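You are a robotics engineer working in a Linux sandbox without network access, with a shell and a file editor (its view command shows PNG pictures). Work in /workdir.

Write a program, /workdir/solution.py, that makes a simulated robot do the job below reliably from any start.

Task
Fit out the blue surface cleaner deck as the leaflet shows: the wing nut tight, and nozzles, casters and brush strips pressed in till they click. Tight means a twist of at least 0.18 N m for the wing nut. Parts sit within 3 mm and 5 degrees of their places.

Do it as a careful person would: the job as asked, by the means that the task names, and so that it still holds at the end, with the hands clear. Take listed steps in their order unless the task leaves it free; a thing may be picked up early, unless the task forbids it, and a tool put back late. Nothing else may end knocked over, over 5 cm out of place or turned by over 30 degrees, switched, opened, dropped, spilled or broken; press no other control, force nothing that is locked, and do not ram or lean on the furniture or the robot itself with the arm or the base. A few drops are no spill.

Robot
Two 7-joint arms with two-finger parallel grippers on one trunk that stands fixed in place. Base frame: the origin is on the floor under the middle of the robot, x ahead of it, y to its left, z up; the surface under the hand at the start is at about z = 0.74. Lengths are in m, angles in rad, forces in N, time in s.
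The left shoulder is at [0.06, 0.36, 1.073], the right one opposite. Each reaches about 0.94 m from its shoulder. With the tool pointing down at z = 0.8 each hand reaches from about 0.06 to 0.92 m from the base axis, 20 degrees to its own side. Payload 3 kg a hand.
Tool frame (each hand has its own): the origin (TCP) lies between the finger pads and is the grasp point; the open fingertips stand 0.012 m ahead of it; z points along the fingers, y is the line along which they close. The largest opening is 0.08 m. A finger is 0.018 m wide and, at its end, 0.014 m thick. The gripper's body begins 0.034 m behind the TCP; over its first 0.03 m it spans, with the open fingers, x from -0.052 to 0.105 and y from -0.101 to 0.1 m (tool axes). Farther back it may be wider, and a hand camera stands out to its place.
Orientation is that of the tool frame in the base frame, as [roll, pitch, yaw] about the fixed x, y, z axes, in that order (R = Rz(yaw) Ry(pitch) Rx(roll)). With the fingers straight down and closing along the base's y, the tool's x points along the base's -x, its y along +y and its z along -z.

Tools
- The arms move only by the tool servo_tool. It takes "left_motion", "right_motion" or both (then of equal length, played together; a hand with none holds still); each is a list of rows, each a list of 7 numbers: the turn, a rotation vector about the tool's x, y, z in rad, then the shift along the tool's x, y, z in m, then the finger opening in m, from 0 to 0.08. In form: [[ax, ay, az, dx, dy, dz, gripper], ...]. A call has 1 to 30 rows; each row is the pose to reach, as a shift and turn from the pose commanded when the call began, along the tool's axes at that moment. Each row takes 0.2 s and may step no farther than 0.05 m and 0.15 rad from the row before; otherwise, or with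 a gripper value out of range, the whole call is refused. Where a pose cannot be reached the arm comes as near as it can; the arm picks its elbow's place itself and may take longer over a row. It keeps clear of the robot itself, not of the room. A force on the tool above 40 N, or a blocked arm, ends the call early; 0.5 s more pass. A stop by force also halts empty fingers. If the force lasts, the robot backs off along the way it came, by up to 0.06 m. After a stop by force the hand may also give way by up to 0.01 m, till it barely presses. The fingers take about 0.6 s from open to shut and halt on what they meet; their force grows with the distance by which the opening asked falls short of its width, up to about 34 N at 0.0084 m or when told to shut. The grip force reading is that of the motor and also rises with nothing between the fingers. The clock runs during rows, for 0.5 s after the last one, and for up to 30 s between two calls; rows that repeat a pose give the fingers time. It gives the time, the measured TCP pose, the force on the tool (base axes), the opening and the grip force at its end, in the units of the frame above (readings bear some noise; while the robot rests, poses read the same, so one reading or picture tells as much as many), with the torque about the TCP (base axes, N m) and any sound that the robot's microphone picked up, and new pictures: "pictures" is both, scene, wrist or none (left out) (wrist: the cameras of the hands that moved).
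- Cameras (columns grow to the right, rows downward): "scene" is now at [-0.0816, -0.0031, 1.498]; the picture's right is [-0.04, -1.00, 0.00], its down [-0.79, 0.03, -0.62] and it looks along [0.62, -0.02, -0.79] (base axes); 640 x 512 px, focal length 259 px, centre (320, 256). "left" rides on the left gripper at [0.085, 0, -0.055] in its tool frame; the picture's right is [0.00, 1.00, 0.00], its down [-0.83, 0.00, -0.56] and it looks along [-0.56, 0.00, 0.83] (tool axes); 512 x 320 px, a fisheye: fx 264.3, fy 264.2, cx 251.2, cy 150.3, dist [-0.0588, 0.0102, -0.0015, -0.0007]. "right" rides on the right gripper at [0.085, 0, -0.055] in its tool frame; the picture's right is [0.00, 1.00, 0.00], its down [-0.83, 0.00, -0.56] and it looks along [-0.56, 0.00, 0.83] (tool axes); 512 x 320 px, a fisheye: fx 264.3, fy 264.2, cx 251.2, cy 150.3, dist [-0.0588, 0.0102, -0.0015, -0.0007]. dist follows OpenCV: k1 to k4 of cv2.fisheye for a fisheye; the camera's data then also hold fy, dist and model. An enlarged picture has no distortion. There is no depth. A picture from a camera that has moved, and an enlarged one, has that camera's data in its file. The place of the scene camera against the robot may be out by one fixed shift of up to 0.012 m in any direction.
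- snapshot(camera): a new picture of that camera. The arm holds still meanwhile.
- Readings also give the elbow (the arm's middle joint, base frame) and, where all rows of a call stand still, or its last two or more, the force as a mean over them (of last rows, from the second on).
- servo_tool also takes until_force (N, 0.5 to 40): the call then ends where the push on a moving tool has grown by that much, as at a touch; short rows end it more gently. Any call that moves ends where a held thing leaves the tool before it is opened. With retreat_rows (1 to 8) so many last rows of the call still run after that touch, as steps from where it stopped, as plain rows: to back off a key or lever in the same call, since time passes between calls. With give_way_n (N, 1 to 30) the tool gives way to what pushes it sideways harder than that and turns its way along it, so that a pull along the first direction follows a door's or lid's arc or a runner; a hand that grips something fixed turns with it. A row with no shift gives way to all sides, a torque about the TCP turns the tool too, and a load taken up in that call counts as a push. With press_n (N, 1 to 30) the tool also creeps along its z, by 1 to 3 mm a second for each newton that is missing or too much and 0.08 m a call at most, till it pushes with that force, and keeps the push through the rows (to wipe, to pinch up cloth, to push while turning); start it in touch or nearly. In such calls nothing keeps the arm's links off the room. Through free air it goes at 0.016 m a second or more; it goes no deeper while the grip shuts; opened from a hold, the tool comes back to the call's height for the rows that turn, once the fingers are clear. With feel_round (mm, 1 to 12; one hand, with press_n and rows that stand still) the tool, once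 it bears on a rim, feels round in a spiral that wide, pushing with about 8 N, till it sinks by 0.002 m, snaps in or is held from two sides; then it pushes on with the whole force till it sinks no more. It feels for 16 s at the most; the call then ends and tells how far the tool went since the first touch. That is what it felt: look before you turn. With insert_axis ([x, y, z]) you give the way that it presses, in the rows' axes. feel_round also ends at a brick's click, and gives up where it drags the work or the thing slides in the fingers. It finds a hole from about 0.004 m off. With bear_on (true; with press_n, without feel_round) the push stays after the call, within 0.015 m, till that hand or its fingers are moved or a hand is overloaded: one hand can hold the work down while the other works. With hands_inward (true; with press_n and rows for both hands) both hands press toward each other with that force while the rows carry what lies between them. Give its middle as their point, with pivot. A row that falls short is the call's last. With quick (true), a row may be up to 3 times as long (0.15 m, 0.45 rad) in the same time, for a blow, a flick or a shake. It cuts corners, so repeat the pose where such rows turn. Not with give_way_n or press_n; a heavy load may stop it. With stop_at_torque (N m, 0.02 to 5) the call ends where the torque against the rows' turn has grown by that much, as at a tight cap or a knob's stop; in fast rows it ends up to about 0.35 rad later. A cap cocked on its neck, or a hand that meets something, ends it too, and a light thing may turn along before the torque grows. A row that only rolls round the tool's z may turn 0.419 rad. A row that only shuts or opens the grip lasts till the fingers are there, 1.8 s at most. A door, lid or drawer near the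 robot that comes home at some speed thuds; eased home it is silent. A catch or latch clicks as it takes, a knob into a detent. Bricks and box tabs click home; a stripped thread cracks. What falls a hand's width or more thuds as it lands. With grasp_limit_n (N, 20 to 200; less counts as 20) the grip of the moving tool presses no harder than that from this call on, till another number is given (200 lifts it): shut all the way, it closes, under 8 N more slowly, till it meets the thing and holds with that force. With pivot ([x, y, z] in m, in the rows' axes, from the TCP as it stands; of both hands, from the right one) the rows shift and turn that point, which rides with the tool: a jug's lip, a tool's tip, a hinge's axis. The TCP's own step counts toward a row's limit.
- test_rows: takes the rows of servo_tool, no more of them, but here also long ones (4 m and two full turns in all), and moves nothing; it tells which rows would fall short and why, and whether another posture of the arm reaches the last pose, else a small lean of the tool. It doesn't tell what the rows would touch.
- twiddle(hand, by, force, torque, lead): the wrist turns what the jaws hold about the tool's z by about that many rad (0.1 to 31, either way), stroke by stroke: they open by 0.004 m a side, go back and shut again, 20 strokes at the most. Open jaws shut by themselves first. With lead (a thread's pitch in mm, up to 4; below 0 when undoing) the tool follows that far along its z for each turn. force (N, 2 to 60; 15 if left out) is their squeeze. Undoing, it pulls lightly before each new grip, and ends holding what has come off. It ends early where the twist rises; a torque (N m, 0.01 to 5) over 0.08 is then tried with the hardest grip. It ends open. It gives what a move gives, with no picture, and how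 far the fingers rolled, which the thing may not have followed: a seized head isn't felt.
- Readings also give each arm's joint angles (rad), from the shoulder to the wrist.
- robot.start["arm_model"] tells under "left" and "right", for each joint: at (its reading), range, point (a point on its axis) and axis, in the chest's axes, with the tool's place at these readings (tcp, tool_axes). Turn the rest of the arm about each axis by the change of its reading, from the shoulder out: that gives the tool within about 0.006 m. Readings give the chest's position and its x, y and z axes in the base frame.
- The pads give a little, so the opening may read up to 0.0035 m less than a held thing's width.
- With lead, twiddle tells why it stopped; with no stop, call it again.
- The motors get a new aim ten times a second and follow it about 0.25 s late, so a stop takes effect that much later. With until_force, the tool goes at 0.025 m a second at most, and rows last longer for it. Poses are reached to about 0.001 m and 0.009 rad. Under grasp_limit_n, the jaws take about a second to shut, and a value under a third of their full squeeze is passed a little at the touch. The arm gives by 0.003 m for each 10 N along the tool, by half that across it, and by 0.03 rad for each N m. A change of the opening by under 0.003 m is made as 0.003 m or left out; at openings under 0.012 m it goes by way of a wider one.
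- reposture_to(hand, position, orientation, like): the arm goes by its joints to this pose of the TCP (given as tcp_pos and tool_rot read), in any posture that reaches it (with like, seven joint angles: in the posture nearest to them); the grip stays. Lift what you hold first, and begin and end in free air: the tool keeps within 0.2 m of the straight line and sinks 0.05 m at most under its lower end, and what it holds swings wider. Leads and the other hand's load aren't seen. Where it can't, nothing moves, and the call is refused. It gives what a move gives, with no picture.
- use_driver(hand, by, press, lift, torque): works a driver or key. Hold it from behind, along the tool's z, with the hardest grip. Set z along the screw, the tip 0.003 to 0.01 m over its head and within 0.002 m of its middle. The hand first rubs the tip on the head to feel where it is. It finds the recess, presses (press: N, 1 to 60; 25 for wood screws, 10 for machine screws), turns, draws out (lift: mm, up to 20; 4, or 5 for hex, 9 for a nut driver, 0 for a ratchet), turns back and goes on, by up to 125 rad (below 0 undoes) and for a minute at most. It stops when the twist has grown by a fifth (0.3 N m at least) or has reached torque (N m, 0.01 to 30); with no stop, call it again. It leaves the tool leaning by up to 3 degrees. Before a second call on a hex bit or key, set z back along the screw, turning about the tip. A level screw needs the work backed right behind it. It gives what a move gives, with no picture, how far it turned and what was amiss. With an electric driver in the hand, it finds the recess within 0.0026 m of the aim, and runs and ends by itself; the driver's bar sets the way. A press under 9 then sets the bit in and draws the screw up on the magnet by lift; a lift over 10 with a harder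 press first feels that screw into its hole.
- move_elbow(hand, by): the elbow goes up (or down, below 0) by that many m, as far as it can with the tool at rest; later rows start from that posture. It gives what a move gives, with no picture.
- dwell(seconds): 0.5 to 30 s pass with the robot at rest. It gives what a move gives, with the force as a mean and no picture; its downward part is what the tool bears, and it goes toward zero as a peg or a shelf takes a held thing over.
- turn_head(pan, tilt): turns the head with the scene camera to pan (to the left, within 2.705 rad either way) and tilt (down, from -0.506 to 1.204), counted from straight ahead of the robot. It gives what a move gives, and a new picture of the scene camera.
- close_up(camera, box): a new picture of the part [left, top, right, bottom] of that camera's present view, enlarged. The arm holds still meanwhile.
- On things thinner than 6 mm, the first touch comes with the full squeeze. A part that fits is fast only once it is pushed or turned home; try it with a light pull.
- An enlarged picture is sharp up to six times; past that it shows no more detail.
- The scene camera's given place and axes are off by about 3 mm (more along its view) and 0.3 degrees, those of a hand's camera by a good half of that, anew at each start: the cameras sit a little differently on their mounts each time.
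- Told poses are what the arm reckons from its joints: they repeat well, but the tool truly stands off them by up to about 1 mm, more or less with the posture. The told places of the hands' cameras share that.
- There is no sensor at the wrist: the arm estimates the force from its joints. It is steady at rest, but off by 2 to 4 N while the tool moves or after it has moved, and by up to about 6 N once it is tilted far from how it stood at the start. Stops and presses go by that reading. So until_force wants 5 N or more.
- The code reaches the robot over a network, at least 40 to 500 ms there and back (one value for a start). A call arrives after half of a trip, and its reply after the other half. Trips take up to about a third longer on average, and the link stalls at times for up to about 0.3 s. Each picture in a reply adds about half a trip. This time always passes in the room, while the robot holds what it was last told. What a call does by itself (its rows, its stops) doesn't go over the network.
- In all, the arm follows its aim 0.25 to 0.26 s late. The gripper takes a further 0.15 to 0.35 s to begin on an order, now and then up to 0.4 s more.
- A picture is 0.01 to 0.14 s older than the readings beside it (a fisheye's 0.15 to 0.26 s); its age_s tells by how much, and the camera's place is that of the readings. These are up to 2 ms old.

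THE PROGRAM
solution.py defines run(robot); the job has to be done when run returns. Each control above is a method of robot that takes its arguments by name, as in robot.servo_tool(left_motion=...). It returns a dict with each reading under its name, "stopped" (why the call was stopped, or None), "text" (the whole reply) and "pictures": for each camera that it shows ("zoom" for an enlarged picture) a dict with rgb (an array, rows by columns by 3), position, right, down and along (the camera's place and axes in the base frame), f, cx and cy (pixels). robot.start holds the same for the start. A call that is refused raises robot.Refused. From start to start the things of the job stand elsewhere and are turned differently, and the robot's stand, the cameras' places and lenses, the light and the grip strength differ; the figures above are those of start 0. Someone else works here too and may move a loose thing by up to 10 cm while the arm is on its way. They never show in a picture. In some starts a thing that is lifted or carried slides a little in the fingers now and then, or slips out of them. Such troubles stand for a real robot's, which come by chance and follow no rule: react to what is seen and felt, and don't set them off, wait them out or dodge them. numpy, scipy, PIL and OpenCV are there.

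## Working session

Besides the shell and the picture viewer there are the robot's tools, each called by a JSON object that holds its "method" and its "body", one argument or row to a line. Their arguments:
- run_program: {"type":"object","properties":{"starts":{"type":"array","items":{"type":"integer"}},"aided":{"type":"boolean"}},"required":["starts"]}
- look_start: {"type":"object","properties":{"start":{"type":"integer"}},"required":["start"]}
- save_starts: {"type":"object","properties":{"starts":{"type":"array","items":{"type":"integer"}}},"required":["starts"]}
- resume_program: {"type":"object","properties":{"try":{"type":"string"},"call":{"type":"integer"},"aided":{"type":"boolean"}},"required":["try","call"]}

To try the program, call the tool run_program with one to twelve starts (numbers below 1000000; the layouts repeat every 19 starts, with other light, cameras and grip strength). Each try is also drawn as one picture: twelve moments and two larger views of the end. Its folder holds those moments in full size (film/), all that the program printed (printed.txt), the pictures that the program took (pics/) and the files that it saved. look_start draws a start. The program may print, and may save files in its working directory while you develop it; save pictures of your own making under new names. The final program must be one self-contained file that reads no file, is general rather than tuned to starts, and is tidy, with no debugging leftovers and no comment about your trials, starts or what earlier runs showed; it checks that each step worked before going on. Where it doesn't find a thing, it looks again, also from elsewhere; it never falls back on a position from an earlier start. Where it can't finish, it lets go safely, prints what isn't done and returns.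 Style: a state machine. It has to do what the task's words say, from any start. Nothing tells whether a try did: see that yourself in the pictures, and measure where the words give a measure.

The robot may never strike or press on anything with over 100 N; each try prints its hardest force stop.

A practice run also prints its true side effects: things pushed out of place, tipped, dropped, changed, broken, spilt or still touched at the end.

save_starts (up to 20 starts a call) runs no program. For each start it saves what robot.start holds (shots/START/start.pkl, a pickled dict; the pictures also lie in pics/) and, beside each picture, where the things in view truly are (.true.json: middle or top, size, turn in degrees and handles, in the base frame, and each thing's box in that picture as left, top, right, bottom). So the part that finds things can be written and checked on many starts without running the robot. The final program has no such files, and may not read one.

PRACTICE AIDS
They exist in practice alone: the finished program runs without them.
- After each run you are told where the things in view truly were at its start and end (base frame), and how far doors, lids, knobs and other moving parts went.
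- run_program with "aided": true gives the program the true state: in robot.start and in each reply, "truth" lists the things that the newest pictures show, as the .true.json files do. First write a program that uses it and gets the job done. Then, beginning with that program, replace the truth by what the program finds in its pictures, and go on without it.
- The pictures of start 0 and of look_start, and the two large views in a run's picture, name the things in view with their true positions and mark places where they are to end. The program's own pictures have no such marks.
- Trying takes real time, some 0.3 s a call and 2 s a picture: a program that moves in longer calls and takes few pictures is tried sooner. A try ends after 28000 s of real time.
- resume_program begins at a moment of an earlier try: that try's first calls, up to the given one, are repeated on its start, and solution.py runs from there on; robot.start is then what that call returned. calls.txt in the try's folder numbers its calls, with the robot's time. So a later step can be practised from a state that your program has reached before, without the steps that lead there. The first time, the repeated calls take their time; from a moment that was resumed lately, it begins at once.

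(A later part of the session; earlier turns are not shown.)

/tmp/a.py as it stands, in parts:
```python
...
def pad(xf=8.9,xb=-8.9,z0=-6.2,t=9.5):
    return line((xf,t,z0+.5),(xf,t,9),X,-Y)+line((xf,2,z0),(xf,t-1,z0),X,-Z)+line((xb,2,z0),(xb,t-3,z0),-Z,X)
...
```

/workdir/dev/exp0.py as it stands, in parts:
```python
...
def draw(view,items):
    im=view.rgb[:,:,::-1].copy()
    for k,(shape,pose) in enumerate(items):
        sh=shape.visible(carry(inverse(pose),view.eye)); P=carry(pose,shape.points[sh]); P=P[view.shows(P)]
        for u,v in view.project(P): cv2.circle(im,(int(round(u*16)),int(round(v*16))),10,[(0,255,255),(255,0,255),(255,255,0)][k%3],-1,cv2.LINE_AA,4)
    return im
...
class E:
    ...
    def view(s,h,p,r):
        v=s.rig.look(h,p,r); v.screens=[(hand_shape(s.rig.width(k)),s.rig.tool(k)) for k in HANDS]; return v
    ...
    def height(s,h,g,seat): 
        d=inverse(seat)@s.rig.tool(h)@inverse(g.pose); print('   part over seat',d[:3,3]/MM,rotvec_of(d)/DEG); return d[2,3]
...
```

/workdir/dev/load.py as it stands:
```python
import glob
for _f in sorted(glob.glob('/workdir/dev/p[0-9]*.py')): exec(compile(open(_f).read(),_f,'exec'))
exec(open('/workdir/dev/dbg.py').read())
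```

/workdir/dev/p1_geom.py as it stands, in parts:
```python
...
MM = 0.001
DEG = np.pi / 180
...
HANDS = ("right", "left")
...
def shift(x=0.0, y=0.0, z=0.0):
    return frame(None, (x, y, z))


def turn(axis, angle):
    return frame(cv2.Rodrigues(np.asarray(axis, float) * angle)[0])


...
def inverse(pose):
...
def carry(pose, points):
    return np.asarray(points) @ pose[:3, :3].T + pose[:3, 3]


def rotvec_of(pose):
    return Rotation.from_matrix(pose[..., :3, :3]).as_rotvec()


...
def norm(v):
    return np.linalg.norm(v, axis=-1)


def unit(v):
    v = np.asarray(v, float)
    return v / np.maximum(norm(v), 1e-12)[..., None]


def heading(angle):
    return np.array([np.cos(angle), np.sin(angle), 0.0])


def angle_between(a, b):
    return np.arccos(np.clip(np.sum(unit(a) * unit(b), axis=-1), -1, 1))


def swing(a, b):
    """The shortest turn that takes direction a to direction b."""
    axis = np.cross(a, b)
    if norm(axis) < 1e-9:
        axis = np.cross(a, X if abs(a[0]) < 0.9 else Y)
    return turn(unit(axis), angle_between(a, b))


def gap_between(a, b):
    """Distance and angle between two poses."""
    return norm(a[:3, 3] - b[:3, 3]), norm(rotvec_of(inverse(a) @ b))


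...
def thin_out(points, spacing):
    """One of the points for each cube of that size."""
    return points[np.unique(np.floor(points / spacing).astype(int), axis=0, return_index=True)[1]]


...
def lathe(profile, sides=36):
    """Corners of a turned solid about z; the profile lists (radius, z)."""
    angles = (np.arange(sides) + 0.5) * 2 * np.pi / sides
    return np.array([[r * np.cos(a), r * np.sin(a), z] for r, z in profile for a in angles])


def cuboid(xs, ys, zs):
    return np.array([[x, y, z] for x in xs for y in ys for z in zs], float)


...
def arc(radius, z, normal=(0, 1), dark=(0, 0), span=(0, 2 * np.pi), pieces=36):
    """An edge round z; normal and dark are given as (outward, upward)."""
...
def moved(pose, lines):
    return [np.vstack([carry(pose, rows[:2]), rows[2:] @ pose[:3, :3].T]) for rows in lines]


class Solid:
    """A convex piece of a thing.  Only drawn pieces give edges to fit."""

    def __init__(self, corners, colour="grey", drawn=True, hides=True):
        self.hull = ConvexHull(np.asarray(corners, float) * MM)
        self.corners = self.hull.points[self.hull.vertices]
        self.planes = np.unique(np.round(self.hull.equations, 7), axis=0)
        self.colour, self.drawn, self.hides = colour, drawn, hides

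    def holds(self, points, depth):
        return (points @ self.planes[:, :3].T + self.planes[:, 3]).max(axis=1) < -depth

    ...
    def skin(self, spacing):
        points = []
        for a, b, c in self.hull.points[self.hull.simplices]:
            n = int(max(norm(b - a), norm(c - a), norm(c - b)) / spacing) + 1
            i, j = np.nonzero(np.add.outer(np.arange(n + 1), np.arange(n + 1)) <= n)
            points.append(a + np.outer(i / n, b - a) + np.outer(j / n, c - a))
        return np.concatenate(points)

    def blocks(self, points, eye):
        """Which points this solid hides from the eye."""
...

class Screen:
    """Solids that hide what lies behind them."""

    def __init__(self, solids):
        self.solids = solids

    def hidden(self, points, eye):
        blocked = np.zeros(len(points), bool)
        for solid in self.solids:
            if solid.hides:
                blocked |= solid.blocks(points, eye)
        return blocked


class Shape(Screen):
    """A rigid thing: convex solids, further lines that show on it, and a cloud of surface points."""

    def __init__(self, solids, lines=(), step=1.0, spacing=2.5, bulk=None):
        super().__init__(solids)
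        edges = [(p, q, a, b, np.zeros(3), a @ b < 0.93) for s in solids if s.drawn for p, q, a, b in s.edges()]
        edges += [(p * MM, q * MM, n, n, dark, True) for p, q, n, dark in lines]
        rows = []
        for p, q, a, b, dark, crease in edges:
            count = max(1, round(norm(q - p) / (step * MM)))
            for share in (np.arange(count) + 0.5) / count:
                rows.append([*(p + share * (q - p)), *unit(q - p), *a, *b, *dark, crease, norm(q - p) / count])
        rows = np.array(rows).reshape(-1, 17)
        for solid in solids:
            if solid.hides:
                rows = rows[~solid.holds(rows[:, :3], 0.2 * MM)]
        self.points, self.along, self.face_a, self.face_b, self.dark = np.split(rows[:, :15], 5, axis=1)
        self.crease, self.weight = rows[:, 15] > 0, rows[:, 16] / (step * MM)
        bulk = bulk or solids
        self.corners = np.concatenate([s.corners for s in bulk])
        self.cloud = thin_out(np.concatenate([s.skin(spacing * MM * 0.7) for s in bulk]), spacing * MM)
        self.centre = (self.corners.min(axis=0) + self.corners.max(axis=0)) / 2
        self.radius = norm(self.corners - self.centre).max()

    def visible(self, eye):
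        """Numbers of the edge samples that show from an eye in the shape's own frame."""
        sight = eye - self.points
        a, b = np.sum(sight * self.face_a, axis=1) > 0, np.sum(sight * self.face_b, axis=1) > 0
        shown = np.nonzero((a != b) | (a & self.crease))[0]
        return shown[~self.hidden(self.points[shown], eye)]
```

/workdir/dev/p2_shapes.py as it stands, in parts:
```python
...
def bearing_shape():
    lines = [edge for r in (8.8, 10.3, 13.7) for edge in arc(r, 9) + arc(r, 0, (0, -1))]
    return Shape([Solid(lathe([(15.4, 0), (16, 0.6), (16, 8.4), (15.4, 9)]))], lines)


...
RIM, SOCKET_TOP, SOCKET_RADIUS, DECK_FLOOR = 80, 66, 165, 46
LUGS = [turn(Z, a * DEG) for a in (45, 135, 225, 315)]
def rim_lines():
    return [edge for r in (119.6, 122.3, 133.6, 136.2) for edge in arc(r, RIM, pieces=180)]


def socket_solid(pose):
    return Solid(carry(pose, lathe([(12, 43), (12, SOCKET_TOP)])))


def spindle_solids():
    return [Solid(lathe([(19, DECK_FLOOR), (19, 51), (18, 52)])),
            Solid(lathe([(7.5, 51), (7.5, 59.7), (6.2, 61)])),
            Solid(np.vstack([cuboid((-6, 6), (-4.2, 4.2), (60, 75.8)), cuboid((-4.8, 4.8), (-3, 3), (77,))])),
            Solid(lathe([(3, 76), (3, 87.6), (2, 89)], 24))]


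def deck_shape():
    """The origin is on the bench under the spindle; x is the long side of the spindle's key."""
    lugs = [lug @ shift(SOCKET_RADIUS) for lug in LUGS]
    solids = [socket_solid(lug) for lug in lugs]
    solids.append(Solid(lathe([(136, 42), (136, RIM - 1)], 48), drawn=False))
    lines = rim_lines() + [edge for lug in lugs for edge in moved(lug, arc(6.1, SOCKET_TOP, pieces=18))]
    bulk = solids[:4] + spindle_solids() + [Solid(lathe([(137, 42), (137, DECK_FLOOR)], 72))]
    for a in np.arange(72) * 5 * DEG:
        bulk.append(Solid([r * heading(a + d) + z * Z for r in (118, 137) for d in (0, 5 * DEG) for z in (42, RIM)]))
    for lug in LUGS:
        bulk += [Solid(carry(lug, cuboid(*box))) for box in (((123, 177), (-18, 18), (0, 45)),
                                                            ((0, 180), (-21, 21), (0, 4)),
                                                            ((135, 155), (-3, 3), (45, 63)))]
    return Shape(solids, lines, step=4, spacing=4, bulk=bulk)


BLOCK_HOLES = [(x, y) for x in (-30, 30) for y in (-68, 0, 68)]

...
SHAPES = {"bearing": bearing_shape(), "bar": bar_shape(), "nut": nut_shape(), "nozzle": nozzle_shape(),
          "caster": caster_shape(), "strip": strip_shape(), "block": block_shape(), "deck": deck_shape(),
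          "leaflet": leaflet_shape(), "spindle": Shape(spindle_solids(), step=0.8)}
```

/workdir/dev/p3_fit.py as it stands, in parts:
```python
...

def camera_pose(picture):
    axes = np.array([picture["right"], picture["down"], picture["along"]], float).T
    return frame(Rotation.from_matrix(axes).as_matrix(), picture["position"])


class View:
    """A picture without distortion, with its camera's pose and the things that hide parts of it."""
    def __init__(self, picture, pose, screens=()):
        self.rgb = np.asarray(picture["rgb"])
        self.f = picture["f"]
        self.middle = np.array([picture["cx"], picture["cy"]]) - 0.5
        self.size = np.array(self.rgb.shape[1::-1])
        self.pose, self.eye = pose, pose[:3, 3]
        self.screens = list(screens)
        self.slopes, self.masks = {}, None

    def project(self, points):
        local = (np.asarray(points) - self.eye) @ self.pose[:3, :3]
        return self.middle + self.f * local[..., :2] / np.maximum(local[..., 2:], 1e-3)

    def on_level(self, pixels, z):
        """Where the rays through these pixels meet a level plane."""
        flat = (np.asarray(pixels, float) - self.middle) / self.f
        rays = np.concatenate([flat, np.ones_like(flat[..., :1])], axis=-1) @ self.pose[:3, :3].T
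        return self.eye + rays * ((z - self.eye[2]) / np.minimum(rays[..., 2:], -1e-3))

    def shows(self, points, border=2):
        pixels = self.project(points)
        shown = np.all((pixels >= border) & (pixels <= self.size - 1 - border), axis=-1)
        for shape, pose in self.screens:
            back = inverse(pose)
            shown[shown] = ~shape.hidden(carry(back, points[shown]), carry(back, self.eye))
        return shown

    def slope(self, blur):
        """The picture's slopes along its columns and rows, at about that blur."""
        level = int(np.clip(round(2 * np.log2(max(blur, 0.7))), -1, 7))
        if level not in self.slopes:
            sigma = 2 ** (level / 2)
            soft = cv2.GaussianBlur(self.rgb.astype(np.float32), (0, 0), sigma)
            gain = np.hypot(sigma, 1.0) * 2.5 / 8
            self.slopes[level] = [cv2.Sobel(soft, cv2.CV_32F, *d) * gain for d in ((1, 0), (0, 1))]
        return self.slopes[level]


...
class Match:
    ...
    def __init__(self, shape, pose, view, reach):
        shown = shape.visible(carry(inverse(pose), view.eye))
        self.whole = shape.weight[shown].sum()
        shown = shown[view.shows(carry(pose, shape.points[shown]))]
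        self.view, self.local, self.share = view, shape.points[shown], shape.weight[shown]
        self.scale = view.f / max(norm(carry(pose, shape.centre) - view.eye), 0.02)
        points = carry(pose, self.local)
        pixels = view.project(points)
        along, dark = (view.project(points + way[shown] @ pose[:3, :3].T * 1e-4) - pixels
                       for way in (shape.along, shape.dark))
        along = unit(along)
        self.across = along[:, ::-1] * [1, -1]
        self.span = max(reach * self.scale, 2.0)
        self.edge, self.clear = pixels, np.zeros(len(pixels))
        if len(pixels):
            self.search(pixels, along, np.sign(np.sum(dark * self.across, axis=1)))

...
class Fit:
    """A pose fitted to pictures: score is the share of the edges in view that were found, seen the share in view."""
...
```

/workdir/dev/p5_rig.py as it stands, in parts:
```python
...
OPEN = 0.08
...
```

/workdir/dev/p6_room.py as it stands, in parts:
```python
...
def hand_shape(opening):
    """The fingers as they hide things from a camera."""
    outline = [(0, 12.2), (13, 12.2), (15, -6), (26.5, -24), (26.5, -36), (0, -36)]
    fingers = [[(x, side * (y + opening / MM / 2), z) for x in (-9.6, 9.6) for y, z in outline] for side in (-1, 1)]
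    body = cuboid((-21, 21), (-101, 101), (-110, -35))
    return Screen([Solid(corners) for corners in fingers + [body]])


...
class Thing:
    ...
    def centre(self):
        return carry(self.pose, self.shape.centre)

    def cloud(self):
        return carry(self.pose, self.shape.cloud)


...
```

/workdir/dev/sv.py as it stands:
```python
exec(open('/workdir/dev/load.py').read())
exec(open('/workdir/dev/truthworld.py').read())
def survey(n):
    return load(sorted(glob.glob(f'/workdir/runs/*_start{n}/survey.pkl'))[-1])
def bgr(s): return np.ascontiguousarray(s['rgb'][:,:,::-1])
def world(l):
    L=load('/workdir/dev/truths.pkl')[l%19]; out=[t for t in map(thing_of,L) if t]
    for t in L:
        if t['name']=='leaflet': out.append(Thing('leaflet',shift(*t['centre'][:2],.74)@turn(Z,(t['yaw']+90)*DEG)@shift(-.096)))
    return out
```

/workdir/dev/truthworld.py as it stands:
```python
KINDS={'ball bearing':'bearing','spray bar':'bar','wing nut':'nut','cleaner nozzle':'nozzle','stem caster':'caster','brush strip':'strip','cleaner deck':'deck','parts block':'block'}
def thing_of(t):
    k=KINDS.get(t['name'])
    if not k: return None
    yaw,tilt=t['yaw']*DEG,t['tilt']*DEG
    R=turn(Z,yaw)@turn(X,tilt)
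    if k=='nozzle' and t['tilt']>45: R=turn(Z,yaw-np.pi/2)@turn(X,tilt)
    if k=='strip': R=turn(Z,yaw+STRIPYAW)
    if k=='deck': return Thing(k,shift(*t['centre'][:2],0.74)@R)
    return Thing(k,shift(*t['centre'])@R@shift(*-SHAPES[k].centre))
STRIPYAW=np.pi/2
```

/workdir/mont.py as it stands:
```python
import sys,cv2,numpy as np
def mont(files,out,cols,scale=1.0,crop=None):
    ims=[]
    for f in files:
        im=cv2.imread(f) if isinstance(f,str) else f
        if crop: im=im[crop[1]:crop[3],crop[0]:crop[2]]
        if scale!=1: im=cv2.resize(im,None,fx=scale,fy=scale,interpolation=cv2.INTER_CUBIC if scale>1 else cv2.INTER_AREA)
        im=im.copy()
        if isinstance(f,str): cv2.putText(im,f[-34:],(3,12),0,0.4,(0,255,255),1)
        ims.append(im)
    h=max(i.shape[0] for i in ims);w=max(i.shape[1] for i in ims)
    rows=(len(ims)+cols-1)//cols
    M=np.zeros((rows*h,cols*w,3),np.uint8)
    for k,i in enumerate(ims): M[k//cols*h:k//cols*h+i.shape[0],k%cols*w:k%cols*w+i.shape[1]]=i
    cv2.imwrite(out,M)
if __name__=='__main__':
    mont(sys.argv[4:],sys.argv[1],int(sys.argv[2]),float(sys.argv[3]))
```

View /workdir/v/a.png

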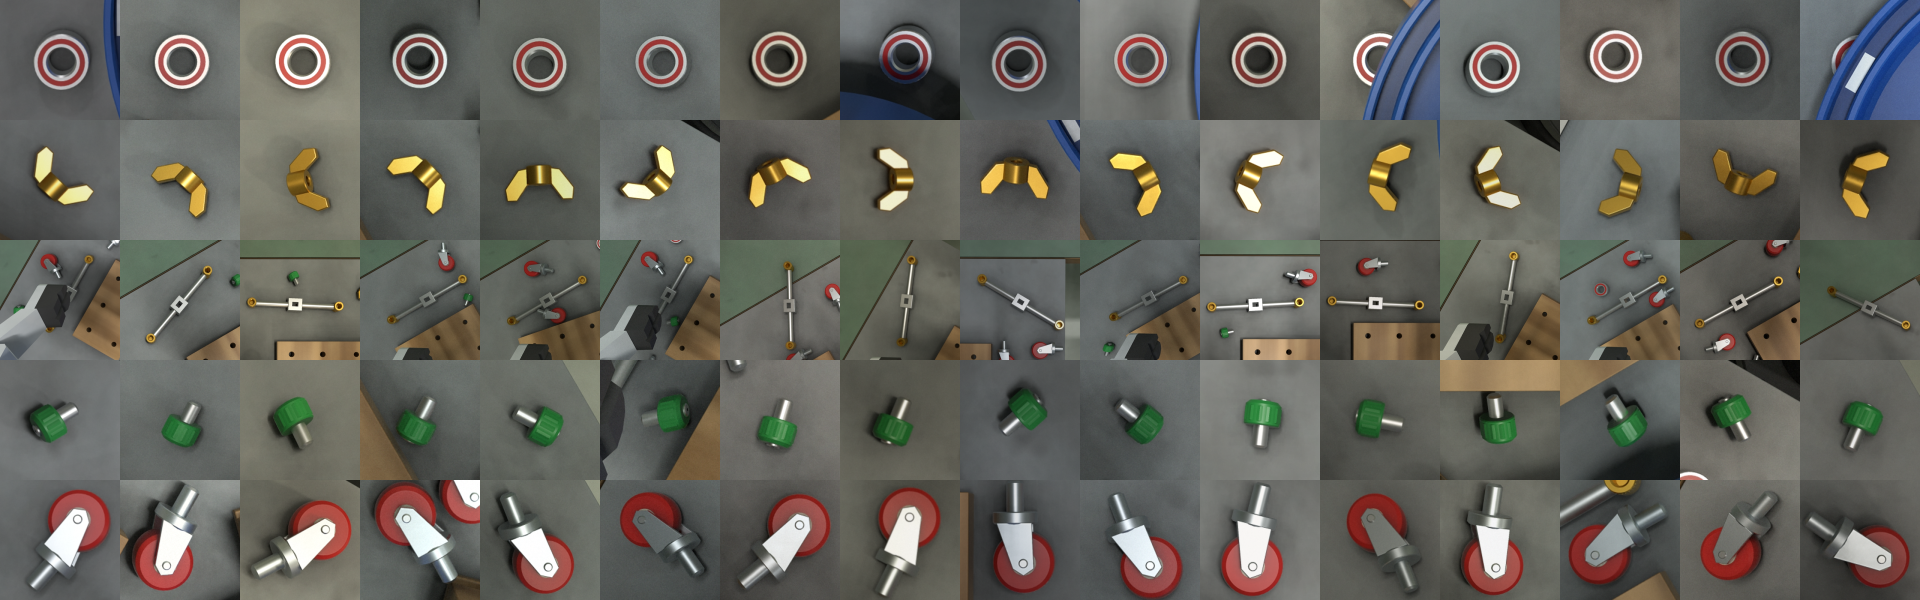

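```bash
cd /workdir; python - <<'EOF'
import re
s=open('dev/p1_geom.py').read()
s=s.replace('''    """A convex piece of a thing.  Only drawn pieces give edges to fit."""

    def __init__(self, corners, colour="grey", drawn=True, hides=True):''','''    """A convex piece of a thing.  Drawn pieces give edges to fit; painted ones bear the thing's colour."""

    def __init__(self, corners, painted=False, drawn=True, hides=True):''')
s=s.replace("self.colour, self.drawn, self.hides = colour, drawn, hides","self.painted, self.drawn, self.hides = painted, drawn, hides")
s=s.replace('''class Screen:
    """Solids that hide what lies behind them."""

    def __init__(self, solids):
        self.solids = solids

    def hidden(self, points, eye):
        blocked = np.zeros(len(points), bool)
        for solid in self.solids:
            if solid.hides:
                blocked |= solid.blocks(points, eye)
        return blocked
''','''class Screen:
    """Solids that hide what lies behind them."""

    def __init__(self, solids):
        self.hiders = [solid for solid in solids if solid.hides]
        self.middles = np.array([solid.corners.mean(axis=0) for solid in self.hiders]).reshape(-1, 3)
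        self.radii = np.array([norm(solid.corners - middle).max() for solid, middle in zip(self.hiders, self.middles)])

    def hidden(self, points, eye):
        blocked, ahead = np.zeros(len(points), bool), self.middles - eye
        crossed = np.sum(ahead ** 2, axis=1) - (unit(points - eye) @ ahead.T) ** 2 < self.radii ** 2
        for solid, near in zip(self.hiders, crossed.T):
            if near.any():
                blocked[near] |= solid.blocks(points[near], eye)
        return blocked
''')
s=s.replace('''    """A rigid thing: convex solids, further lines that show on it, and a cloud of surface points."""

    def __init__(self, solids, lines=(), step=1.0, spacing=2.5, bulk=None):''','''    """A rigid thing: convex solids, further lines that show on it, a cloud of surface points and spots of paint."""

    def __init__(self, solids, lines=(), step=1.0, spacing=2.5, bulk=None, paint=()):''')
s=s.replace('''        for solid in solids:
            if solid.hides:
                rows = rows[~solid.holds(rows[:, :3], 0.2 * MM)]
''','''        for solid in self.hiders:
            rows = rows[~solid.holds(rows[:, :3], 0.2 * MM)]
''')
s=s.replace('''        self.radius = norm(self.corners - self.centre).max()
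''','''        self.radius = norm(self.corners - self.centre).max()
        paint = [np.reshape(paint, (-1, 3)) * MM] + [s.skin(self.radius / 16) for s in solids if s.painted]
        self.paint = thin_out(np.concatenate(paint), self.radius / 12)
''')
open('dev/p1_geom.py','w').write(s)
s=open('dev/p2_shapes.py').read()
for c in ('brass','green','red','black','wood','white'): s=s.replace(', "%s"'%c,', painted=True')
s=s.replace("(15.4, 9)]))], lines)","(15.4, 9)]))], lines, paint=lathe([(12, 0), (12, 9)]))")
a=s.index('def deck_shape'); b=s.index('BLOCK_HOLES')
s=s[:a]+'''def deck_shape():
    """The origin is on the bench under the spindle; x is the long side of the spindle's key."""
    lugs = [lug @ shift(SOCKET_RADIUS) for lug in LUGS]
    lines = rim_lines() + [edge for lug in lugs for edge in moved(lug, arc(6.1, SOCKET_TOP, pieces=18))]
    solids = [socket_solid(lug) for lug in lugs]
    solids.append(Solid(lathe([(136, 42), (136, DECK_FLOOR)], 72), painted=True, drawn=False))
    for a in np.arange(36) * 10 * DEG:
        wall = [r * heading(a + d) + z * Z for r in (119, 136.8) for d in (0, 10 * DEG) for z in (42, RIM)]
        solids.append(Solid(wall, drawn=False))
    for lug in LUGS:
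        solids += [Solid(carry(lug, cuboid(*box)), drawn=False)
                   for box in (((123, 177), (-18, 18), (0, 42)), ((0, 180), (-21, 21), (0, 4)), ((135, 155), (-3, 3), (42, 63)))]
    return Shape(solids, lines, step=4, spacing=4, bulk=solids + spindle_solids())


'''+s[b:]
s=s.replace('''"spindle": Shape(spindle_solids(), step=0.8)}''','''"spindle": Shape(spindle_solids(), step=0.8),
          "socket": Shape([socket_solid(np.eye(4))], arc(6.1, SOCKET_TOP, pieces=18), step=0.7)}''')
open('dev/p2_shapes.py','w').write(s)
s=open('dev/p3_fit.py').read()
s=s.replace('''        self.slopes, self.masks = {}, None
''','''        self.slopes = {}
''')
s=s.replace('''    def slope(self, blur):''','''    def scale(self, point):
        """Pixels to the metre at that point."""
        return self.f / max(norm(point - self.eye), 0.02)

    @functools.cached_property
    def masks(self):
        """For each colour, where the picture has it.  Colours are judged against the grey of the bench."""
        soft = cv2.GaussianBlur(self.rgb.astype(np.float32), (0, 0), 0.7) + 1
        plain = soft[(np.ptp(soft, axis=2) < 0.25 * soft.max(axis=2)) & (soft.max(axis=2) > 50)]
        grey = np.median(plain, axis=0) if len(plain) > 2000 else np.float32(110)
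        hue, depth, light = cv2.split(cv2.cvtColor(soft / grey, cv2.COLOR_RGB2HSV))
        return {colour: ((hue - hues[0]) % 360 <= hues[1] - hues[0]) & (depth >= depths[0]) & (depth <= depths[1])
                & (light >= lights[0]) & (light <= lights[1]) for colour, (hues, depths, lights) in COLOURS.items()}

    def blobs(self, colour, z):
        """The patches of a colour: the middle pixel of each, and its area on a level at about that height."""
        mask = cv2.morphologyEx(self.masks[colour].astype(np.uint8), cv2.MORPH_CLOSE, np.ones((3, 3)))
        _, _, stats, middles = cv2.connectedComponentsWithStats(mask)
        return [(middle, count / self.scale(self.on_level(middle, z)) ** 2)
                for middle, count in sorted(zip(middles[1:], stats[1:, 4]), key=lambda blob: -blob[1]) if count > 5]

    def slope(self, blur):''')
s=s.replace("self.scale = view.f / max(norm(carry(pose, shape.centre) - view.eye), 0.02)\n        points","points").replace("max(reach * self.scale, 2.0)","max(reach * view.scale(carry(pose, shape.centre)), 2.0)")
s=s.replace('''def camera_pose(picture):''','''# Ranges of hue, saturation and lightness; the bench has lightness 1.
COLOURS = {"red": ((-20, 14), (0.33, 1), (0.3, 9)), "green": ((100, 160), (0.47, 1), (0.25, 9)),
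           "brass": ((35, 64), (0.56, 1), (0.4, 9)), "wood": ((18, 42), (0.3, 0.68), (0.5, 9)),
           "blue": ((205, 240), (0.4, 1), (0.3, 9)), "black": ((0, 360), (0, 0.45), (0, 0.5)),
           "white": ((0, 360), (0, 0.3), (1.3, 9))}


def camera_pose(picture):''')
open('dev/p3_fit.py','w').write(s)
EOF
cat > dev/p3_more.py <<'EOF'


# ---------------------------------------------------------------- telling things by colour and outline

def resting(shape, down):
    """The shape as it rests on the side that faces about that way, with its lowest point at z = 0."""
    planes = ConvexHull(shape.corners).equations
    climb = planes[:, :3] @ unit(down)
    exits = np.where(climb > 1e-6, -(planes[:, :3] @ shape.centre + planes[:, 3]) / np.maximum(climb, 1e-6), np.inf)
    pose = swing(planes[exits.argmin(), :3], -Z)
    return shift(z=-carry(pose, shape.corners)[:, 2].min()) @ pose


class Looks:
    """How a kind of thing shows: a patch of colour with an area in a range (mm2) round a mark.

    It rests on one of the sides that are listed, the likely ones first; None stands for its stem in a hole.
    It looks the same again after a turn by period.  Grain is the size of the finest detail that tells.
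    """

    def __init__(self, kind, colour, mark, areas, sides, grain, period=360):
        self.shape, self.colour, self.mark = SHAPES[kind], colour, np.array(mark) * MM
        self.areas, self.grain, self.period = np.array(areas) * MM ** 2, grain * MM, period * DEG
        self.rests = [[np.eye(4) if down is None else resting(self.shape, down) for down in group] for group in sides]

    def paint_share(self, pose, view):
        """How much of the thing's paint shows where it should, and how many spots of it should show."""
        spots = carry(pose, self.shape.paint[~self.shape.hidden(self.shape.paint, carry(inverse(pose), view.eye))])
        pixels = np.round(view.project(spots[view.shows(spots)])).astype(int)
        near = cv2.dilate(view.masks[self.colour].astype(np.uint8), np.ones((3, 3)))
        return near[pixels[:, 1], pixels[:, 0]].sum() / max(len(pixels), 1), len(pixels)

    def evidence(self, view, grain):
        """Maps of where an edge of each of eight directions, or else the paint, lies within grain pixels."""
        dx, dy = view.slope(grain / 3)
        most = (dx * dx + dy * dy).argmax(axis=2)[..., None]
        dx, dy = (np.take_along_axis(d, most, axis=2)[..., 0] for d in (dx, dy))
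        steep, way = np.hypot(dx, dy), np.arctan2(dy, dx)
        maps = [np.minimum(steep / 22, 1) * (steep > 8) * (np.abs(np.cos(way - k * np.pi / 8)) > 0.93) for k in range(8)]
        reach = cv2.getStructuringElement(cv2.MORPH_ELLIPSE, (2 * int(grain / 2) + 1,) * 2)
        maps = [cv2.dilate(m.astype(np.float32), reach) for m in maps] + [view.masks[self.colour]]
        return np.pad(np.array(maps, np.float32), ((0, 0), (1, 1), (1, 1)))

    def guesses(self, view, pixel, floor, rests, slack):
        """Poses on that floor with the mark within slack of the pixel, the most promising first."""
        shape, found = self.shape, []
        scale = view.scale(view.on_level(pixel, floor))
        grain = max(self.grain * scale, 2)
        maps = self.evidence(view, grain)
        steps = np.arange(-np.ceil(slack * scale / grain), np.ceil(slack * scale / grain) + 1) * grain
        shifts = cuboid(steps, steps, (0,))[:, :2]
        turns = int(self.period * norm(shape.corners - self.mark).max() * scale / grain / 1.5) + 1
        for rest, yaw in itertools.product(rests, np.arange(turns) * self.period / turns):
            pose = shift(z=floor) @ turn(Z, yaw) @ rest
            mark = carry(pose, self.mark)
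            pose = shift(*view.on_level(pixel, mark[2]) - mark) @ pose
            eye = carry(inverse(pose), view.eye)
            shown, paint = shape.visible(eye), shape.paint[~shape.hidden(shape.paint, eye)]
            shown = shown[::len(shown) // 150 + 1]
            pixels = view.project(carry(pose, np.vstack([shape.points[shown], paint])))
            along = view.project(carry(pose, shape.points[shown] + shape.along[shown] * 1e-4)) - pixels[:len(shown)]
            ways = np.round(np.arctan2(along[:, 1], along[:, 0]) * 8 / np.pi + 4).astype(int) % 8
            at = np.clip(np.round(pixels + shifts[:, None]).astype(int), -1, view.size) + 1
            hits = maps[np.append(ways, [8] * len(paint)).astype(int), at[..., 1], at[..., 0]]
            merit = 2 * hits[:, :len(shown)].mean(axis=1) + hits[:, len(shown):].sum(axis=1) / max(len(paint), 1)
            pose = shift(*view.on_level(pixel + shifts[merit.argmax()], mark[2]) - carry(pose, self.mark)) @ pose
            found.append((merit.max(), pose))
        return [pose for _, pose in sorted(found, key=lambda guess: -guess[0])]

    def settle(self, guess, views, slack):
        """The fit of a thing that rests on something level, and its merit."""
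        reaches = [reach for reach in (24, 12, 6, 3, 1.5, 0.8) if 0.3 * self.grain <= reach * MM <= 1.5 * slack]
        tilt = 0.3 * MM / self.shape.radius
        fit = Fit(self.shape, guess, views, [tilt, tilt, slack / self.shape.radius, slack, slack, 0.2 * MM], reaches)
        paint = max(self.paint_share(fit.pose, view)[0] for view in views)
        fit.merit = fit.score * min(0.6 + 0.6 * paint, 1) * min(fit.seen / 0.5, 1)
        return fit

    def search(self, view, pixel, floors, slack):
        """The best fit of the thing with its mark within slack of the pixel."""
        fits = []
        for rests in self.rests:
            for floor in floors:
                tried = []
                for guess in self.guesses(view, pixel, floor, rests, slack):
                    if len(tried) < 5 and all(gap_between(guess, other)[1] > 0.25 for other in tried):
                        tried.append(guess)
                        fits.append(self.settle(guess, [view], 2 * self.grain))
            best = max(fits, key=lambda fit: fit.merit)
            if best.merit > 0.6:
                break
        return best


LOOKS = {kind: Looks(kind, *rest) for kind, *rest in (
    ("bearing", "red", (0, 0, 9), (25, 600), [[-Z]], 2, 0),
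    ("caster", "red", (5, 0, 31), (150, 3000), [[Y, -Y], [None, X, -X]], 2.5),
    ("nozzle", "green", (0, 0, 7), (50, 1000), [[X], [None, Z, X - Z / 2]], 2),
    ("nut", "brass", (0, 0, 9), (25, 900), [[Y], [-Z, Z, Y + X / 3, Y - X / 3]], 2),
    ("bar", "brass", (92, 0, 12), (25, 700), [[-Z], [Z, Y]], 3),
    ("strip", "black", (115, 0, 16), (500, 16000), [[-Z], [Z, X, -X]], 4),
    ("block", "wood", (0, 0, 22), (9000, 40000), [[-Z]], 5, 180),
    ("deck", "blue", (0, 0, 55), (30000, 120000), [[-Z]], 4, 90),
    ("leaflet", "white", (78, 0, 135), (40000, 600000), [[None]], 10))}
EOF
cat > dev/t_id.py <<'EOF'
exec(open('/workdir/dev/sv.py').read())
def mkview(s,W,but=()):
    v=View(s,s['pose']); v.screens=[(hand_shape(OPEN),s['tool'][h]) for h in HANDS]+[(t.shape,t.pose) for t in W if t.kind in('deck','block','leaflet') and t not in but]; return v
def err(kind,A,B):
    sh=SHAPES[kind]; d=norm(carry(A,sh.centre)-carry(B,sh.centre))/MM
    ax=X if kind=='bar' else Z if kind in('nozzle','nut','caster') else X
    a=angle_between(A[:3,:3]@ax,B[:3,:3]@ax)/DEG
    if kind in('bar','block'): a=min(a,180-a)
    if kind=='deck': a=abs((a+45)%90-45)
    if kind=='caster': a=norm(rotvec_of(inverse(A)@B))/DEG
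    return d,0 if kind=='bearing' else a
if __name__=='__main__':
  from collections import defaultdict
  res=defaultdict(list); bad=[]
  for n in map(int,sys.argv[1:]):
    S=survey(n); W=world(n)
    for s in S['shots']:
        if not s['name'].startswith('zoom') or s['name'][5:] not in KINDS: continue
        kind=KINDS[s['name'][5:]]; v=mkview(s,W); L=LOOKS[kind]
        th=min((t for t in W if t.kind==kind),key=lambda t:norm(v.project(t.centre)-256)); 
        if v.shows(th.cloud()[th.cloud()[:,2]>th.centre[2]]).mean()<.7: continue
        mk=v.project(carry(th.pose,L.mark)); B=v.blobs(L.colour,.75)
        if not B: print(n,kind,'no blob'); continue
        px,area=min(B[:4],key=lambda b:norm(b[0]-mk)); t=time.time()
        f=L.search(v,px,[.74] if th.centre[2]<.77 else [.762],.016); t=time.time()-t
        o={'bearing':'caster','caster':'bearing','nut':'bar','bar':'nut'}.get(kind); om=LOOKS[o].search(v,px,[.74],.016).merit if o else 0
        d,a=err(kind,f.pose,th.pose); res[kind].append((f.merit,f.score,d,a,t,om,area/MM**2))
        if d>2.5 or a>5 or f.merit<.5 or om>f.merit-.15: print(n,kind,'merit %.2f score %.2f other %.2f d %.1f a %.1f'%(f.merit,f.score,om,d,a)); bad.append(draw(v,[(L.shape,f.pose)]))
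  for k,r in res.items(): print(k,len(r),'merit,score,d,a,t,other,area min/med/max'); print(np.percentile(r,[0,50,100],axis=0).round(2))
  if bad: mont(bad[:12],'/workdir/v/b%s.png'%sys.argv[1],4,.7)
EOF
(python dev/t_id.py 190 191 192 193 194 195 196 197 198 > /tmp/f1.txt 2>&1 &  python dev/t_id.py 199 200 201 202 203 204 205 206 207 208 > /tmp/f2.txt 2>&1; wait); cat /tmp/f1.txt /tmp/f2.txt
```

```text
190 caster merit 0.37 score 0.37 other 0.23 d 1.1 a 7.5
190 caster merit 0.44 score 0.46 other 0.23 d 1.9 a 7.5
190 caster merit 0.39 score 0.39 other 0.16 d 3.2 a 173.2
190 caster merit 0.48 score 0.48 other 0.19 d 1.0 a 7.8
190 bearing merit 0.71 score 0.71 other 0.21 d 2.6 a 0.0
191 caster merit 0.52 score 0.52 other 0.20 d 1.5 a 7.0
191 caster merit 0.54 score 0.54 other 0.28 d 0.8 a 7.1
191 caster merit 0.51 score 0.51 other 0.21 d 2.6 a 7.3
191 caster merit 0.46 score 0.46 other 0.19 d 1.5 a 7.2
192 caster merit 0.51 score 0.51 other 0.22 d 3.1 a 7.5
192 caster merit 0.52 score 0.52 other 0.19 d 1.9 a 7.0
192 caster merit 0.51 score 0.51 other 0.19 d 2.1 a 7.4
193 caster merit 0.45 score 0.45 other 0.27 d 1.4 a 8.1
193 caster merit 0.50 score 0.51 other 0.21 d 0.7 a 7.3
193 caster merit 0.46 score 0.50 other 0.26 d 1.1 a 7.5
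193 caster merit 0.56 score 0.56 other 0.21 d 3.1 a 7.6
194 caster merit 0.50 score 0.52 other 0.21 d 2.9 a 7.2
194 caster merit 0.46 score 0.46 other 0.20 d 2.5 a 7.3
194 caster merit 0.58 score 0.58 other 0.19 d 3.6 a 7.5
194 caster merit 0.48 score 0.49 other 0.20 d 1.4 a 7.6
195 bar no blob
195 caster merit 0.53 score 0.53 other 0.22 d 1.8 a 6.7
195 caster merit 0.51 score 0.52 other 0.21 d 0.8 a 7.1
195 nozzle merit 0.49 score 0.49 other 0.00 d 0.8 a 4.1
195 caster merit 0.54 score 0.56 other 0.20 d 1.0 a 7.2
195 caster merit 0.45 score 0.45 other 0.19 d 1.7 a 7.6
196 caster merit 0.37 score 0.37 other 0.26 d 2.0 a 8.0
196 caster merit 0.50 score 0.50 other 0.19 d 0.7 a 7.4
196 caster merit 0.49 score 0.49 other 0.21 d 2.0 a 7.3
196 caster merit 0.45 score 0.45 other 0.18 d 2.4 a 7.6
197 bar merit 0.47 score 0.79 other 0.18 d 1.7 a 0.3
197 nozzle merit 0.51 score 0.53 other 0.00 d 3.0 a 3.0
197 caster merit 0.37 score 0.38 other 0.19 d 4.1 a 173.2
197 caster merit 0.49 score 0.49 other 0.23 d 1.7 a 7.7
197 caster merit 0.46 score 0.46 other 0.20 d 0.7 a 7.9
197 caster merit 0.46 score 0.46 other 0.20 d 1.5 a 7.7
198 bar merit 0.33 score 0.49 other 0.19 d 0.9 a 1.5
198 caster merit 0.48 score 0.50 other 0.24 d 1.7 a 6.8
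198 caster merit 0.49 score 0.54 other 0.30 d 2.4 a 7.3
198 caster merit 0.56 score 0.56 other 0.21 d 1.4 a 6.8
198 caster merit 0.45 score 0.45 other 0.20 d 2.0 a 7.9
nut 9 merit,score,d,a,t,other,area min/med/max
[[  0.52   0.56   0.7    0.21   0.28   0.1  144.09]
 [  0.6    0.6    1.63   0.44   0.32   0.14 315.04]
 [  0.77   0.77   2.4    1.44   1.21   0.18 558.53]]
nozzle 18 merit,score,d,a,t,other,area min/med/max
[[  0.49   0.49   0.85   0.09   0.31   0.     2.76]
 [  0.66   0.68   1.57   0.5    0.33   0.   257.08]
 [  0.79   0.79   3.03   4.12   1.16   0.   405.27]]
caster 35 merit,score,d,a,t,other,area min/med/max
[[  0.37   0.37   0.71   6.75   1.66   0.16   0.5 ]
 [  0.49   0.5    1.7    7.46   1.82   0.21 724.81]
 [  0.58   0.58   4.13 173.21   1.93   0.3  990.49]]
bearing 8 merit,score,d,a,t,other,area min/med/max
[[  0.65   0.65   0.67   0.     0.07   0.14 198.71]
 [  0.71   0.71   1.48   0.     0.07   0.18 226.3 ]
 [  0.72   0.72   2.57   0.     0.09   0.21 246.88]]
bar 7 merit,score,d,a,t,other,area min/med/max
[[  0.33   0.49   0.4    0.08   0.46   0.18   4.38]
 [  0.57   0.7    1.05   0.3    1.17   0.3  248.46]
 [  0.7    0.79   2.33   1.54   1.25   0.32 355.6 ]]
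199 caster merit 0.48 score 0.48 other 0.24 d 1.9 a 7.8
199 caster merit 0.47 score 0.47 other 0.26 d 2.6 a 7.4
199 caster merit 0.57 score 0.57 other 0.20 d 1.2 a 7.0
199 caster merit 0.47 score 0.47 other 0.22 d 1.8 a 7.6
199 bearing merit 0.74 score 0.74 other 0.11 d 3.0 a 0.0
200 caster merit 0.55 score 0.62 other 0.17 d 2.5 a 7.8
200 caster merit 0.49 score 0.49 other 0.25 d 1.4 a 7.1
200 nozzle merit 0.44 score 0.44 other 0.00 d 12.5 a 179.7
200 caster merit 0.48 score 0.48 other 0.20 d 1.8 a 7.7
200 caster merit 0.37 score 0.37 other 0.20 d 0.7 a 7.4
201 caster merit 0.43 score 0.43 other 0.22 d 1.0 a 7.1
201 caster merit 0.51 score 0.51 other 0.20 d 0.8 a 7.8
201 caster merit 0.47 score 0.47 other 0.22 d 2.1 a 7.4
201 caster merit 0.49 score 0.49 other 0.19 d 0.8 a 8.3
202 caster merit 0.55 score 0.57 other 0.19 d 1.8 a 7.2
202 caster merit 0.45 score 0.51 other 0.19 d 2.3 a 7.2
202 caster merit 0.50 score 0.51 other 0.26 d 1.1 a 7.5
203 caster merit 0.47 score 0.47 other 0.19 d 1.8 a 7.6
203 caster merit 0.48 score 0.48 other 0.15 d 2.0 a 7.7
203 caster merit 0.43 score 0.47 other 0.18 d 2.7 a 7.4
203 caster merit 0.47 score 0.47 other 0.18 d 2.5 a 7.3
204 caster merit 0.47 score 0.53 other 0.20 d 1.3 a 7.3
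204 caster merit 0.49 score 0.49 other 0.22 d 2.6 a 7.6
204 caster merit 0.56 score 0.59 other 0.30 d 0.8 a 7.4
204 caster merit 0.44 score 0.46 other 0.24 d 1.1 a 7.5
205 bar merit 0.51 score 0.65 other 0.31 d 3.1 a 0.0
205 nozzle merit 0.59 score 0.62 other 0.00 d 3.2 a 2.1
205 caster merit 0.42 score 0.42 other 0.25 d 4.4 a 7.4
205 caster merit 0.41 score 0.42 other 0.22 d 3.3 a 7.7
205 caster merit 0.51 score 0.51 other 0.19 d 1.6 a 7.2
205 nut merit 0.54 score 0.54 other 0.20 d 3.0 a 0.8
205 caster merit 0.47 score 0.49 other 0.15 d 1.0 a 7.4
206 caster merit 0.45 score 0.48 other 0.27 d 1.6 a 7.4
206 caster merit 0.46 score 0.46 other 0.23 d 3.3 a 7.1
206 caster merit 0.56 score 0.56 other 0.26 d 3.2 a 7.0
207 nut merit 0.45 score 0.56 other 0.19 d 1.1 a 1.6
207 caster merit 0.43 score 0.43 other 0.24 d 0.9 a 7.5
207 caster merit 0.46 score 0.47 other 0.26 d 1.4 a 7.3
207 caster merit 0.61 score 0.61 other 0.24 d 2.1 a 7.2
207 caster merit 0.50 score 0.50 other 0.21 d 2.8 a 7.4
208 caster merit 0.62 score 0.62 other 0.29 d 0.7 a 5.4
208 caster merit 0.45 score 0.45 other 0.17 d 1.1 a 7.5
208 caster merit 0.44 score 0.46 other 0.17 d 2.1 a 7.7
208 caster merit 0.44 score 0.45 other 0.23 d 2.1 a 7.7
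bar 10 merit,score,d,a,t,other,area min/med/max
[[  0.51   0.52   0.66   0.05   0.43   0.22  26.76]
 [  0.71   0.71   1.41   0.18   0.46   0.31 298.65]
 [  0.77   0.82   3.06   0.46   1.25   0.36 375.6 ]]
nut 10 merit,score,d,a,t,other,area min/med/max
[[  0.45   0.54   0.7    0.08   0.31   0.13   0.35]
 [  0.6    0.61   1.15   0.37   0.71   0.19 383.6 ]
 [  0.75   0.75   3.02   1.63   1.18   0.2  536.85]]
nozzle 19 merit,score,d,a,t,other,area min/med/max
[[  0.44   0.44   0.63   0.13   0.32   0.     0.67]
 [  0.67   0.69   1.71   0.48   0.34   0.   261.02]
 [  0.77   0.78  12.53 179.68   1.14   0.   337.99]]
caster 39 merit,score,d,a,t,other,area min/med/max
[[  0.37   0.37   0.7    2.76   0.77   0.15 647.16]
 [  0.47   0.48   1.78   7.42   1.82   0.22 739.32]
 [  0.62   0.62   4.36   8.25   1.94   0.32 962.98]]
bearing 7 merit,score,d,a,t,other,area min/med/max
[[  0.66   0.66   0.72   0.     0.07   0.11 183.07]
 [  0.74   0.74   1.21   0.     0.07   0.17 230.83]
 [  0.75   0.75   3.04   0.     0.08   0.2  251.76]]
```

```bash
cd /workdir; python - <<'EOF'
s=open('dev/p3_more.py').read()
s=s.replace('''    exits = np.where(climb > 1e-6, -(planes[:, :3] @ shape.centre + planes[:, 3]) / np.maximum(climb, 1e-6), np.inf)
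    pose = swing(planes[exits.argmin(), :3], -Z)''','''    depth = -(planes[:, :3] @ shape.cloud.mean(axis=0) + planes[:, 3])
    pose = swing(planes[(climb / depth).argmax(), :3], -Z)''')
open('dev/p3_more.py','w').write(s)
s=open('dev/t_id.py').read()
s=s.replace("min(B[:4],key=lambda b:norm(b[0]-mk))","min([b for b in B if b[1]>L.areas[0]] or B,key=lambda b:norm(b[0]-mk))").replace("d>2.5 or a>5 or f.merit<.5","d>4.5 or a>5 or f.merit<.42")
s=s.replace("print(k,len(r),'merit,score,d,a,t,other,area min/med/max'); print(np.percentile(r,[0,50,100],axis=0).round(2))","print(k,len(r),*np.percentile(r,[0,50,100],axis=0).round(2).T)")
open('dev/t_id.py','w').write(s)
EOF
python -c "
exec(open('dev/sv.py').read())
for k,L in LOOKS.items(): print(k,len(L.shape.paint),[(r[2,:3].round(2).tolist(),round(r[2,3]*1000,1)) for g in L.rests for r in g])
"
(python dev/t_id.py 190 191 192 193 194 195 196 197 198 > /tmp/f1.txt 2>&1 &  python dev/t_id.py 199 200 201 202 203 204 205 206 207 208 > /tmp/f2.txt 2>&1; wait); cat /tmp/f1.txt /tmp/f2.txt; python mont.py v/a.png 1 1 v/b190.png v/b199.png
```

```text
bearing 72 [([0.0, 0.0, 1.0], np.float64(0.0))]
caster 516 [([-0.03, -1.0, -0.04], np.float64(13.2)), ([-0.03, 1.0, -0.04], np.float64(13.2)), ([0.0, 0.0, 1.0], np.float64(0.0)), ([-0.93, 0.0, 0.37], np.float64(11.8)), ([1.0, 0.0, 0.0], np.float64(13.0))]
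nozzle 1038 [([-1.0, 0.0, 0.0], np.float64(10.6)), ([0.0, 0.0, 1.0], np.float64(0.0)), ([-0.0, 0.0, -1.0], np.float64(14.5)), ([-0.89, 0.0, 0.45], np.float64(9.4))]
nut 648 [([0.0, -1.0, 0.0], np.float64(7.5)), ([0.0, 0.0, 1.0], np.float64(0.0)), ([-0.0, 0.0, -1.0], np.float64(20.0)), ([-0.27, -0.96, -0.0], np.float64(7.5)), ([0.27, -0.96, -0.0], np.float64(7.5))]
bar 60 [([0.0, 0.0, 1.0], np.float64(0.0)), ([-0.0, 0.0, -1.0], np.float64(18.0)), ([0.0, -1.0, 0.0], np.float64(13.0))]
strip 309 [([0.0, 0.0, 1.0], np.float64(0.0)), ([-0.0, 0.0, -1.0], np.float64(36.0)), ([-1.0, 0.06, 0.0], np.float64(131.7)), ([1.0, 0.0, 0.0], np.float64(-89.3))]
block 706 [([0.0, 0.0, 1.0], np.float64(0.0))]
deck 276 [([0.0, 0.0, 1.0], np.float64(0.0))]
leaflet 371 [([0.0, 0.0, 1.0], np.float64(0.0))]
195 bar no blob
198 bar merit 0.32 score 0.40 other 0.25 d 1.9 a 1.0
198 caster merit 0.41 score 0.41 other 0.21 d 1.7 a 1.6
nut 9 [0.52 0.6  0.77] [0.56 0.6  0.77] [0.7  1.63 2.4 ] [0.21 0.44 1.44] [0.29 0.35 1.38] [0.1  0.14 0.18] [144.09 315.04 558.53]
nozzle 18 [0.49 0.66 0.79] [0.49 0.68 0.79] [0.85 1.58 3.03] [0.09 0.51 4.12] [0.31 0.35 1.4 ] [0. 0. 0.] [226.47 257.08 405.27]
caster 35 [0.41 0.58 0.64] [0.41 0.58 0.64] [0.57 1.59 2.95] [1.1  1.65 2.4 ] [0.65 1.85 2.47] [0.16 0.21 0.3 ] [653.62 740.8  990.49]
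bearing 8 [0.65 0.71 0.72] [0.65 0.71 0.72] [0.67 1.48 2.57] [0. 0. 0.] [0.07 0.08 0.1 ] [0.14 0.19 0.2 ] [198.71 226.3  246.88]
bar 7 [0.32 0.59 0.7 ] [0.4  0.7  0.82] [0.4  1.29 2.33] [0.08 0.3  0.96] [0.45 1.16 1.47] [0.18 0.3  0.32] [  4.38 248.46 355.6 ]
200 nozzle merit 0.44 score 0.44 other 0.00 d 12.5 a 179.7
208 caster merit 0.62 score 0.62 other 0.29 d 0.7 a 5.4
bar 10 [0.51 0.71 0.77] [0.52 0.71 0.82] [0.66 1.41 3.06] [0.05 0.18 0.46] [0.44 0.51 1.44] [0.22 0.31 0.36] [ 26.76 298.65 375.6 ]
nut 10 [0.45 0.6  0.75] [0.54 0.61 0.75] [0.7  1.15 3.02] [0.08 0.37 1.63] [0.29 0.74 1.42] [0.13 0.2  0.21] [116.88 383.6  536.85]
nozzle 19 [0.44 0.67 0.77] [0.44 0.69 0.78] [ 0.63  1.62 12.53] [  0.12   0.48 179.68] [0.32 0.36 1.38] [0. 0. 0.] [216.65 261.02 337.99]
caster 39 [0.44 0.56 0.63] [0.44 0.56 0.63] [0.65 1.62 3.83] [1.09 1.72 5.45] [0.71 1.86 2.23] [0.15 0.22 0.32] [647.16 739.32 962.98]
bearing 7 [0.66 0.74 0.75] [0.66 0.74 0.75] [0.72 1.21 3.04] [0. 0. 0.] [0.07 0.07 0.09] [0.13 0.17 0.2 ] [183.07 230.83 251.76]
```

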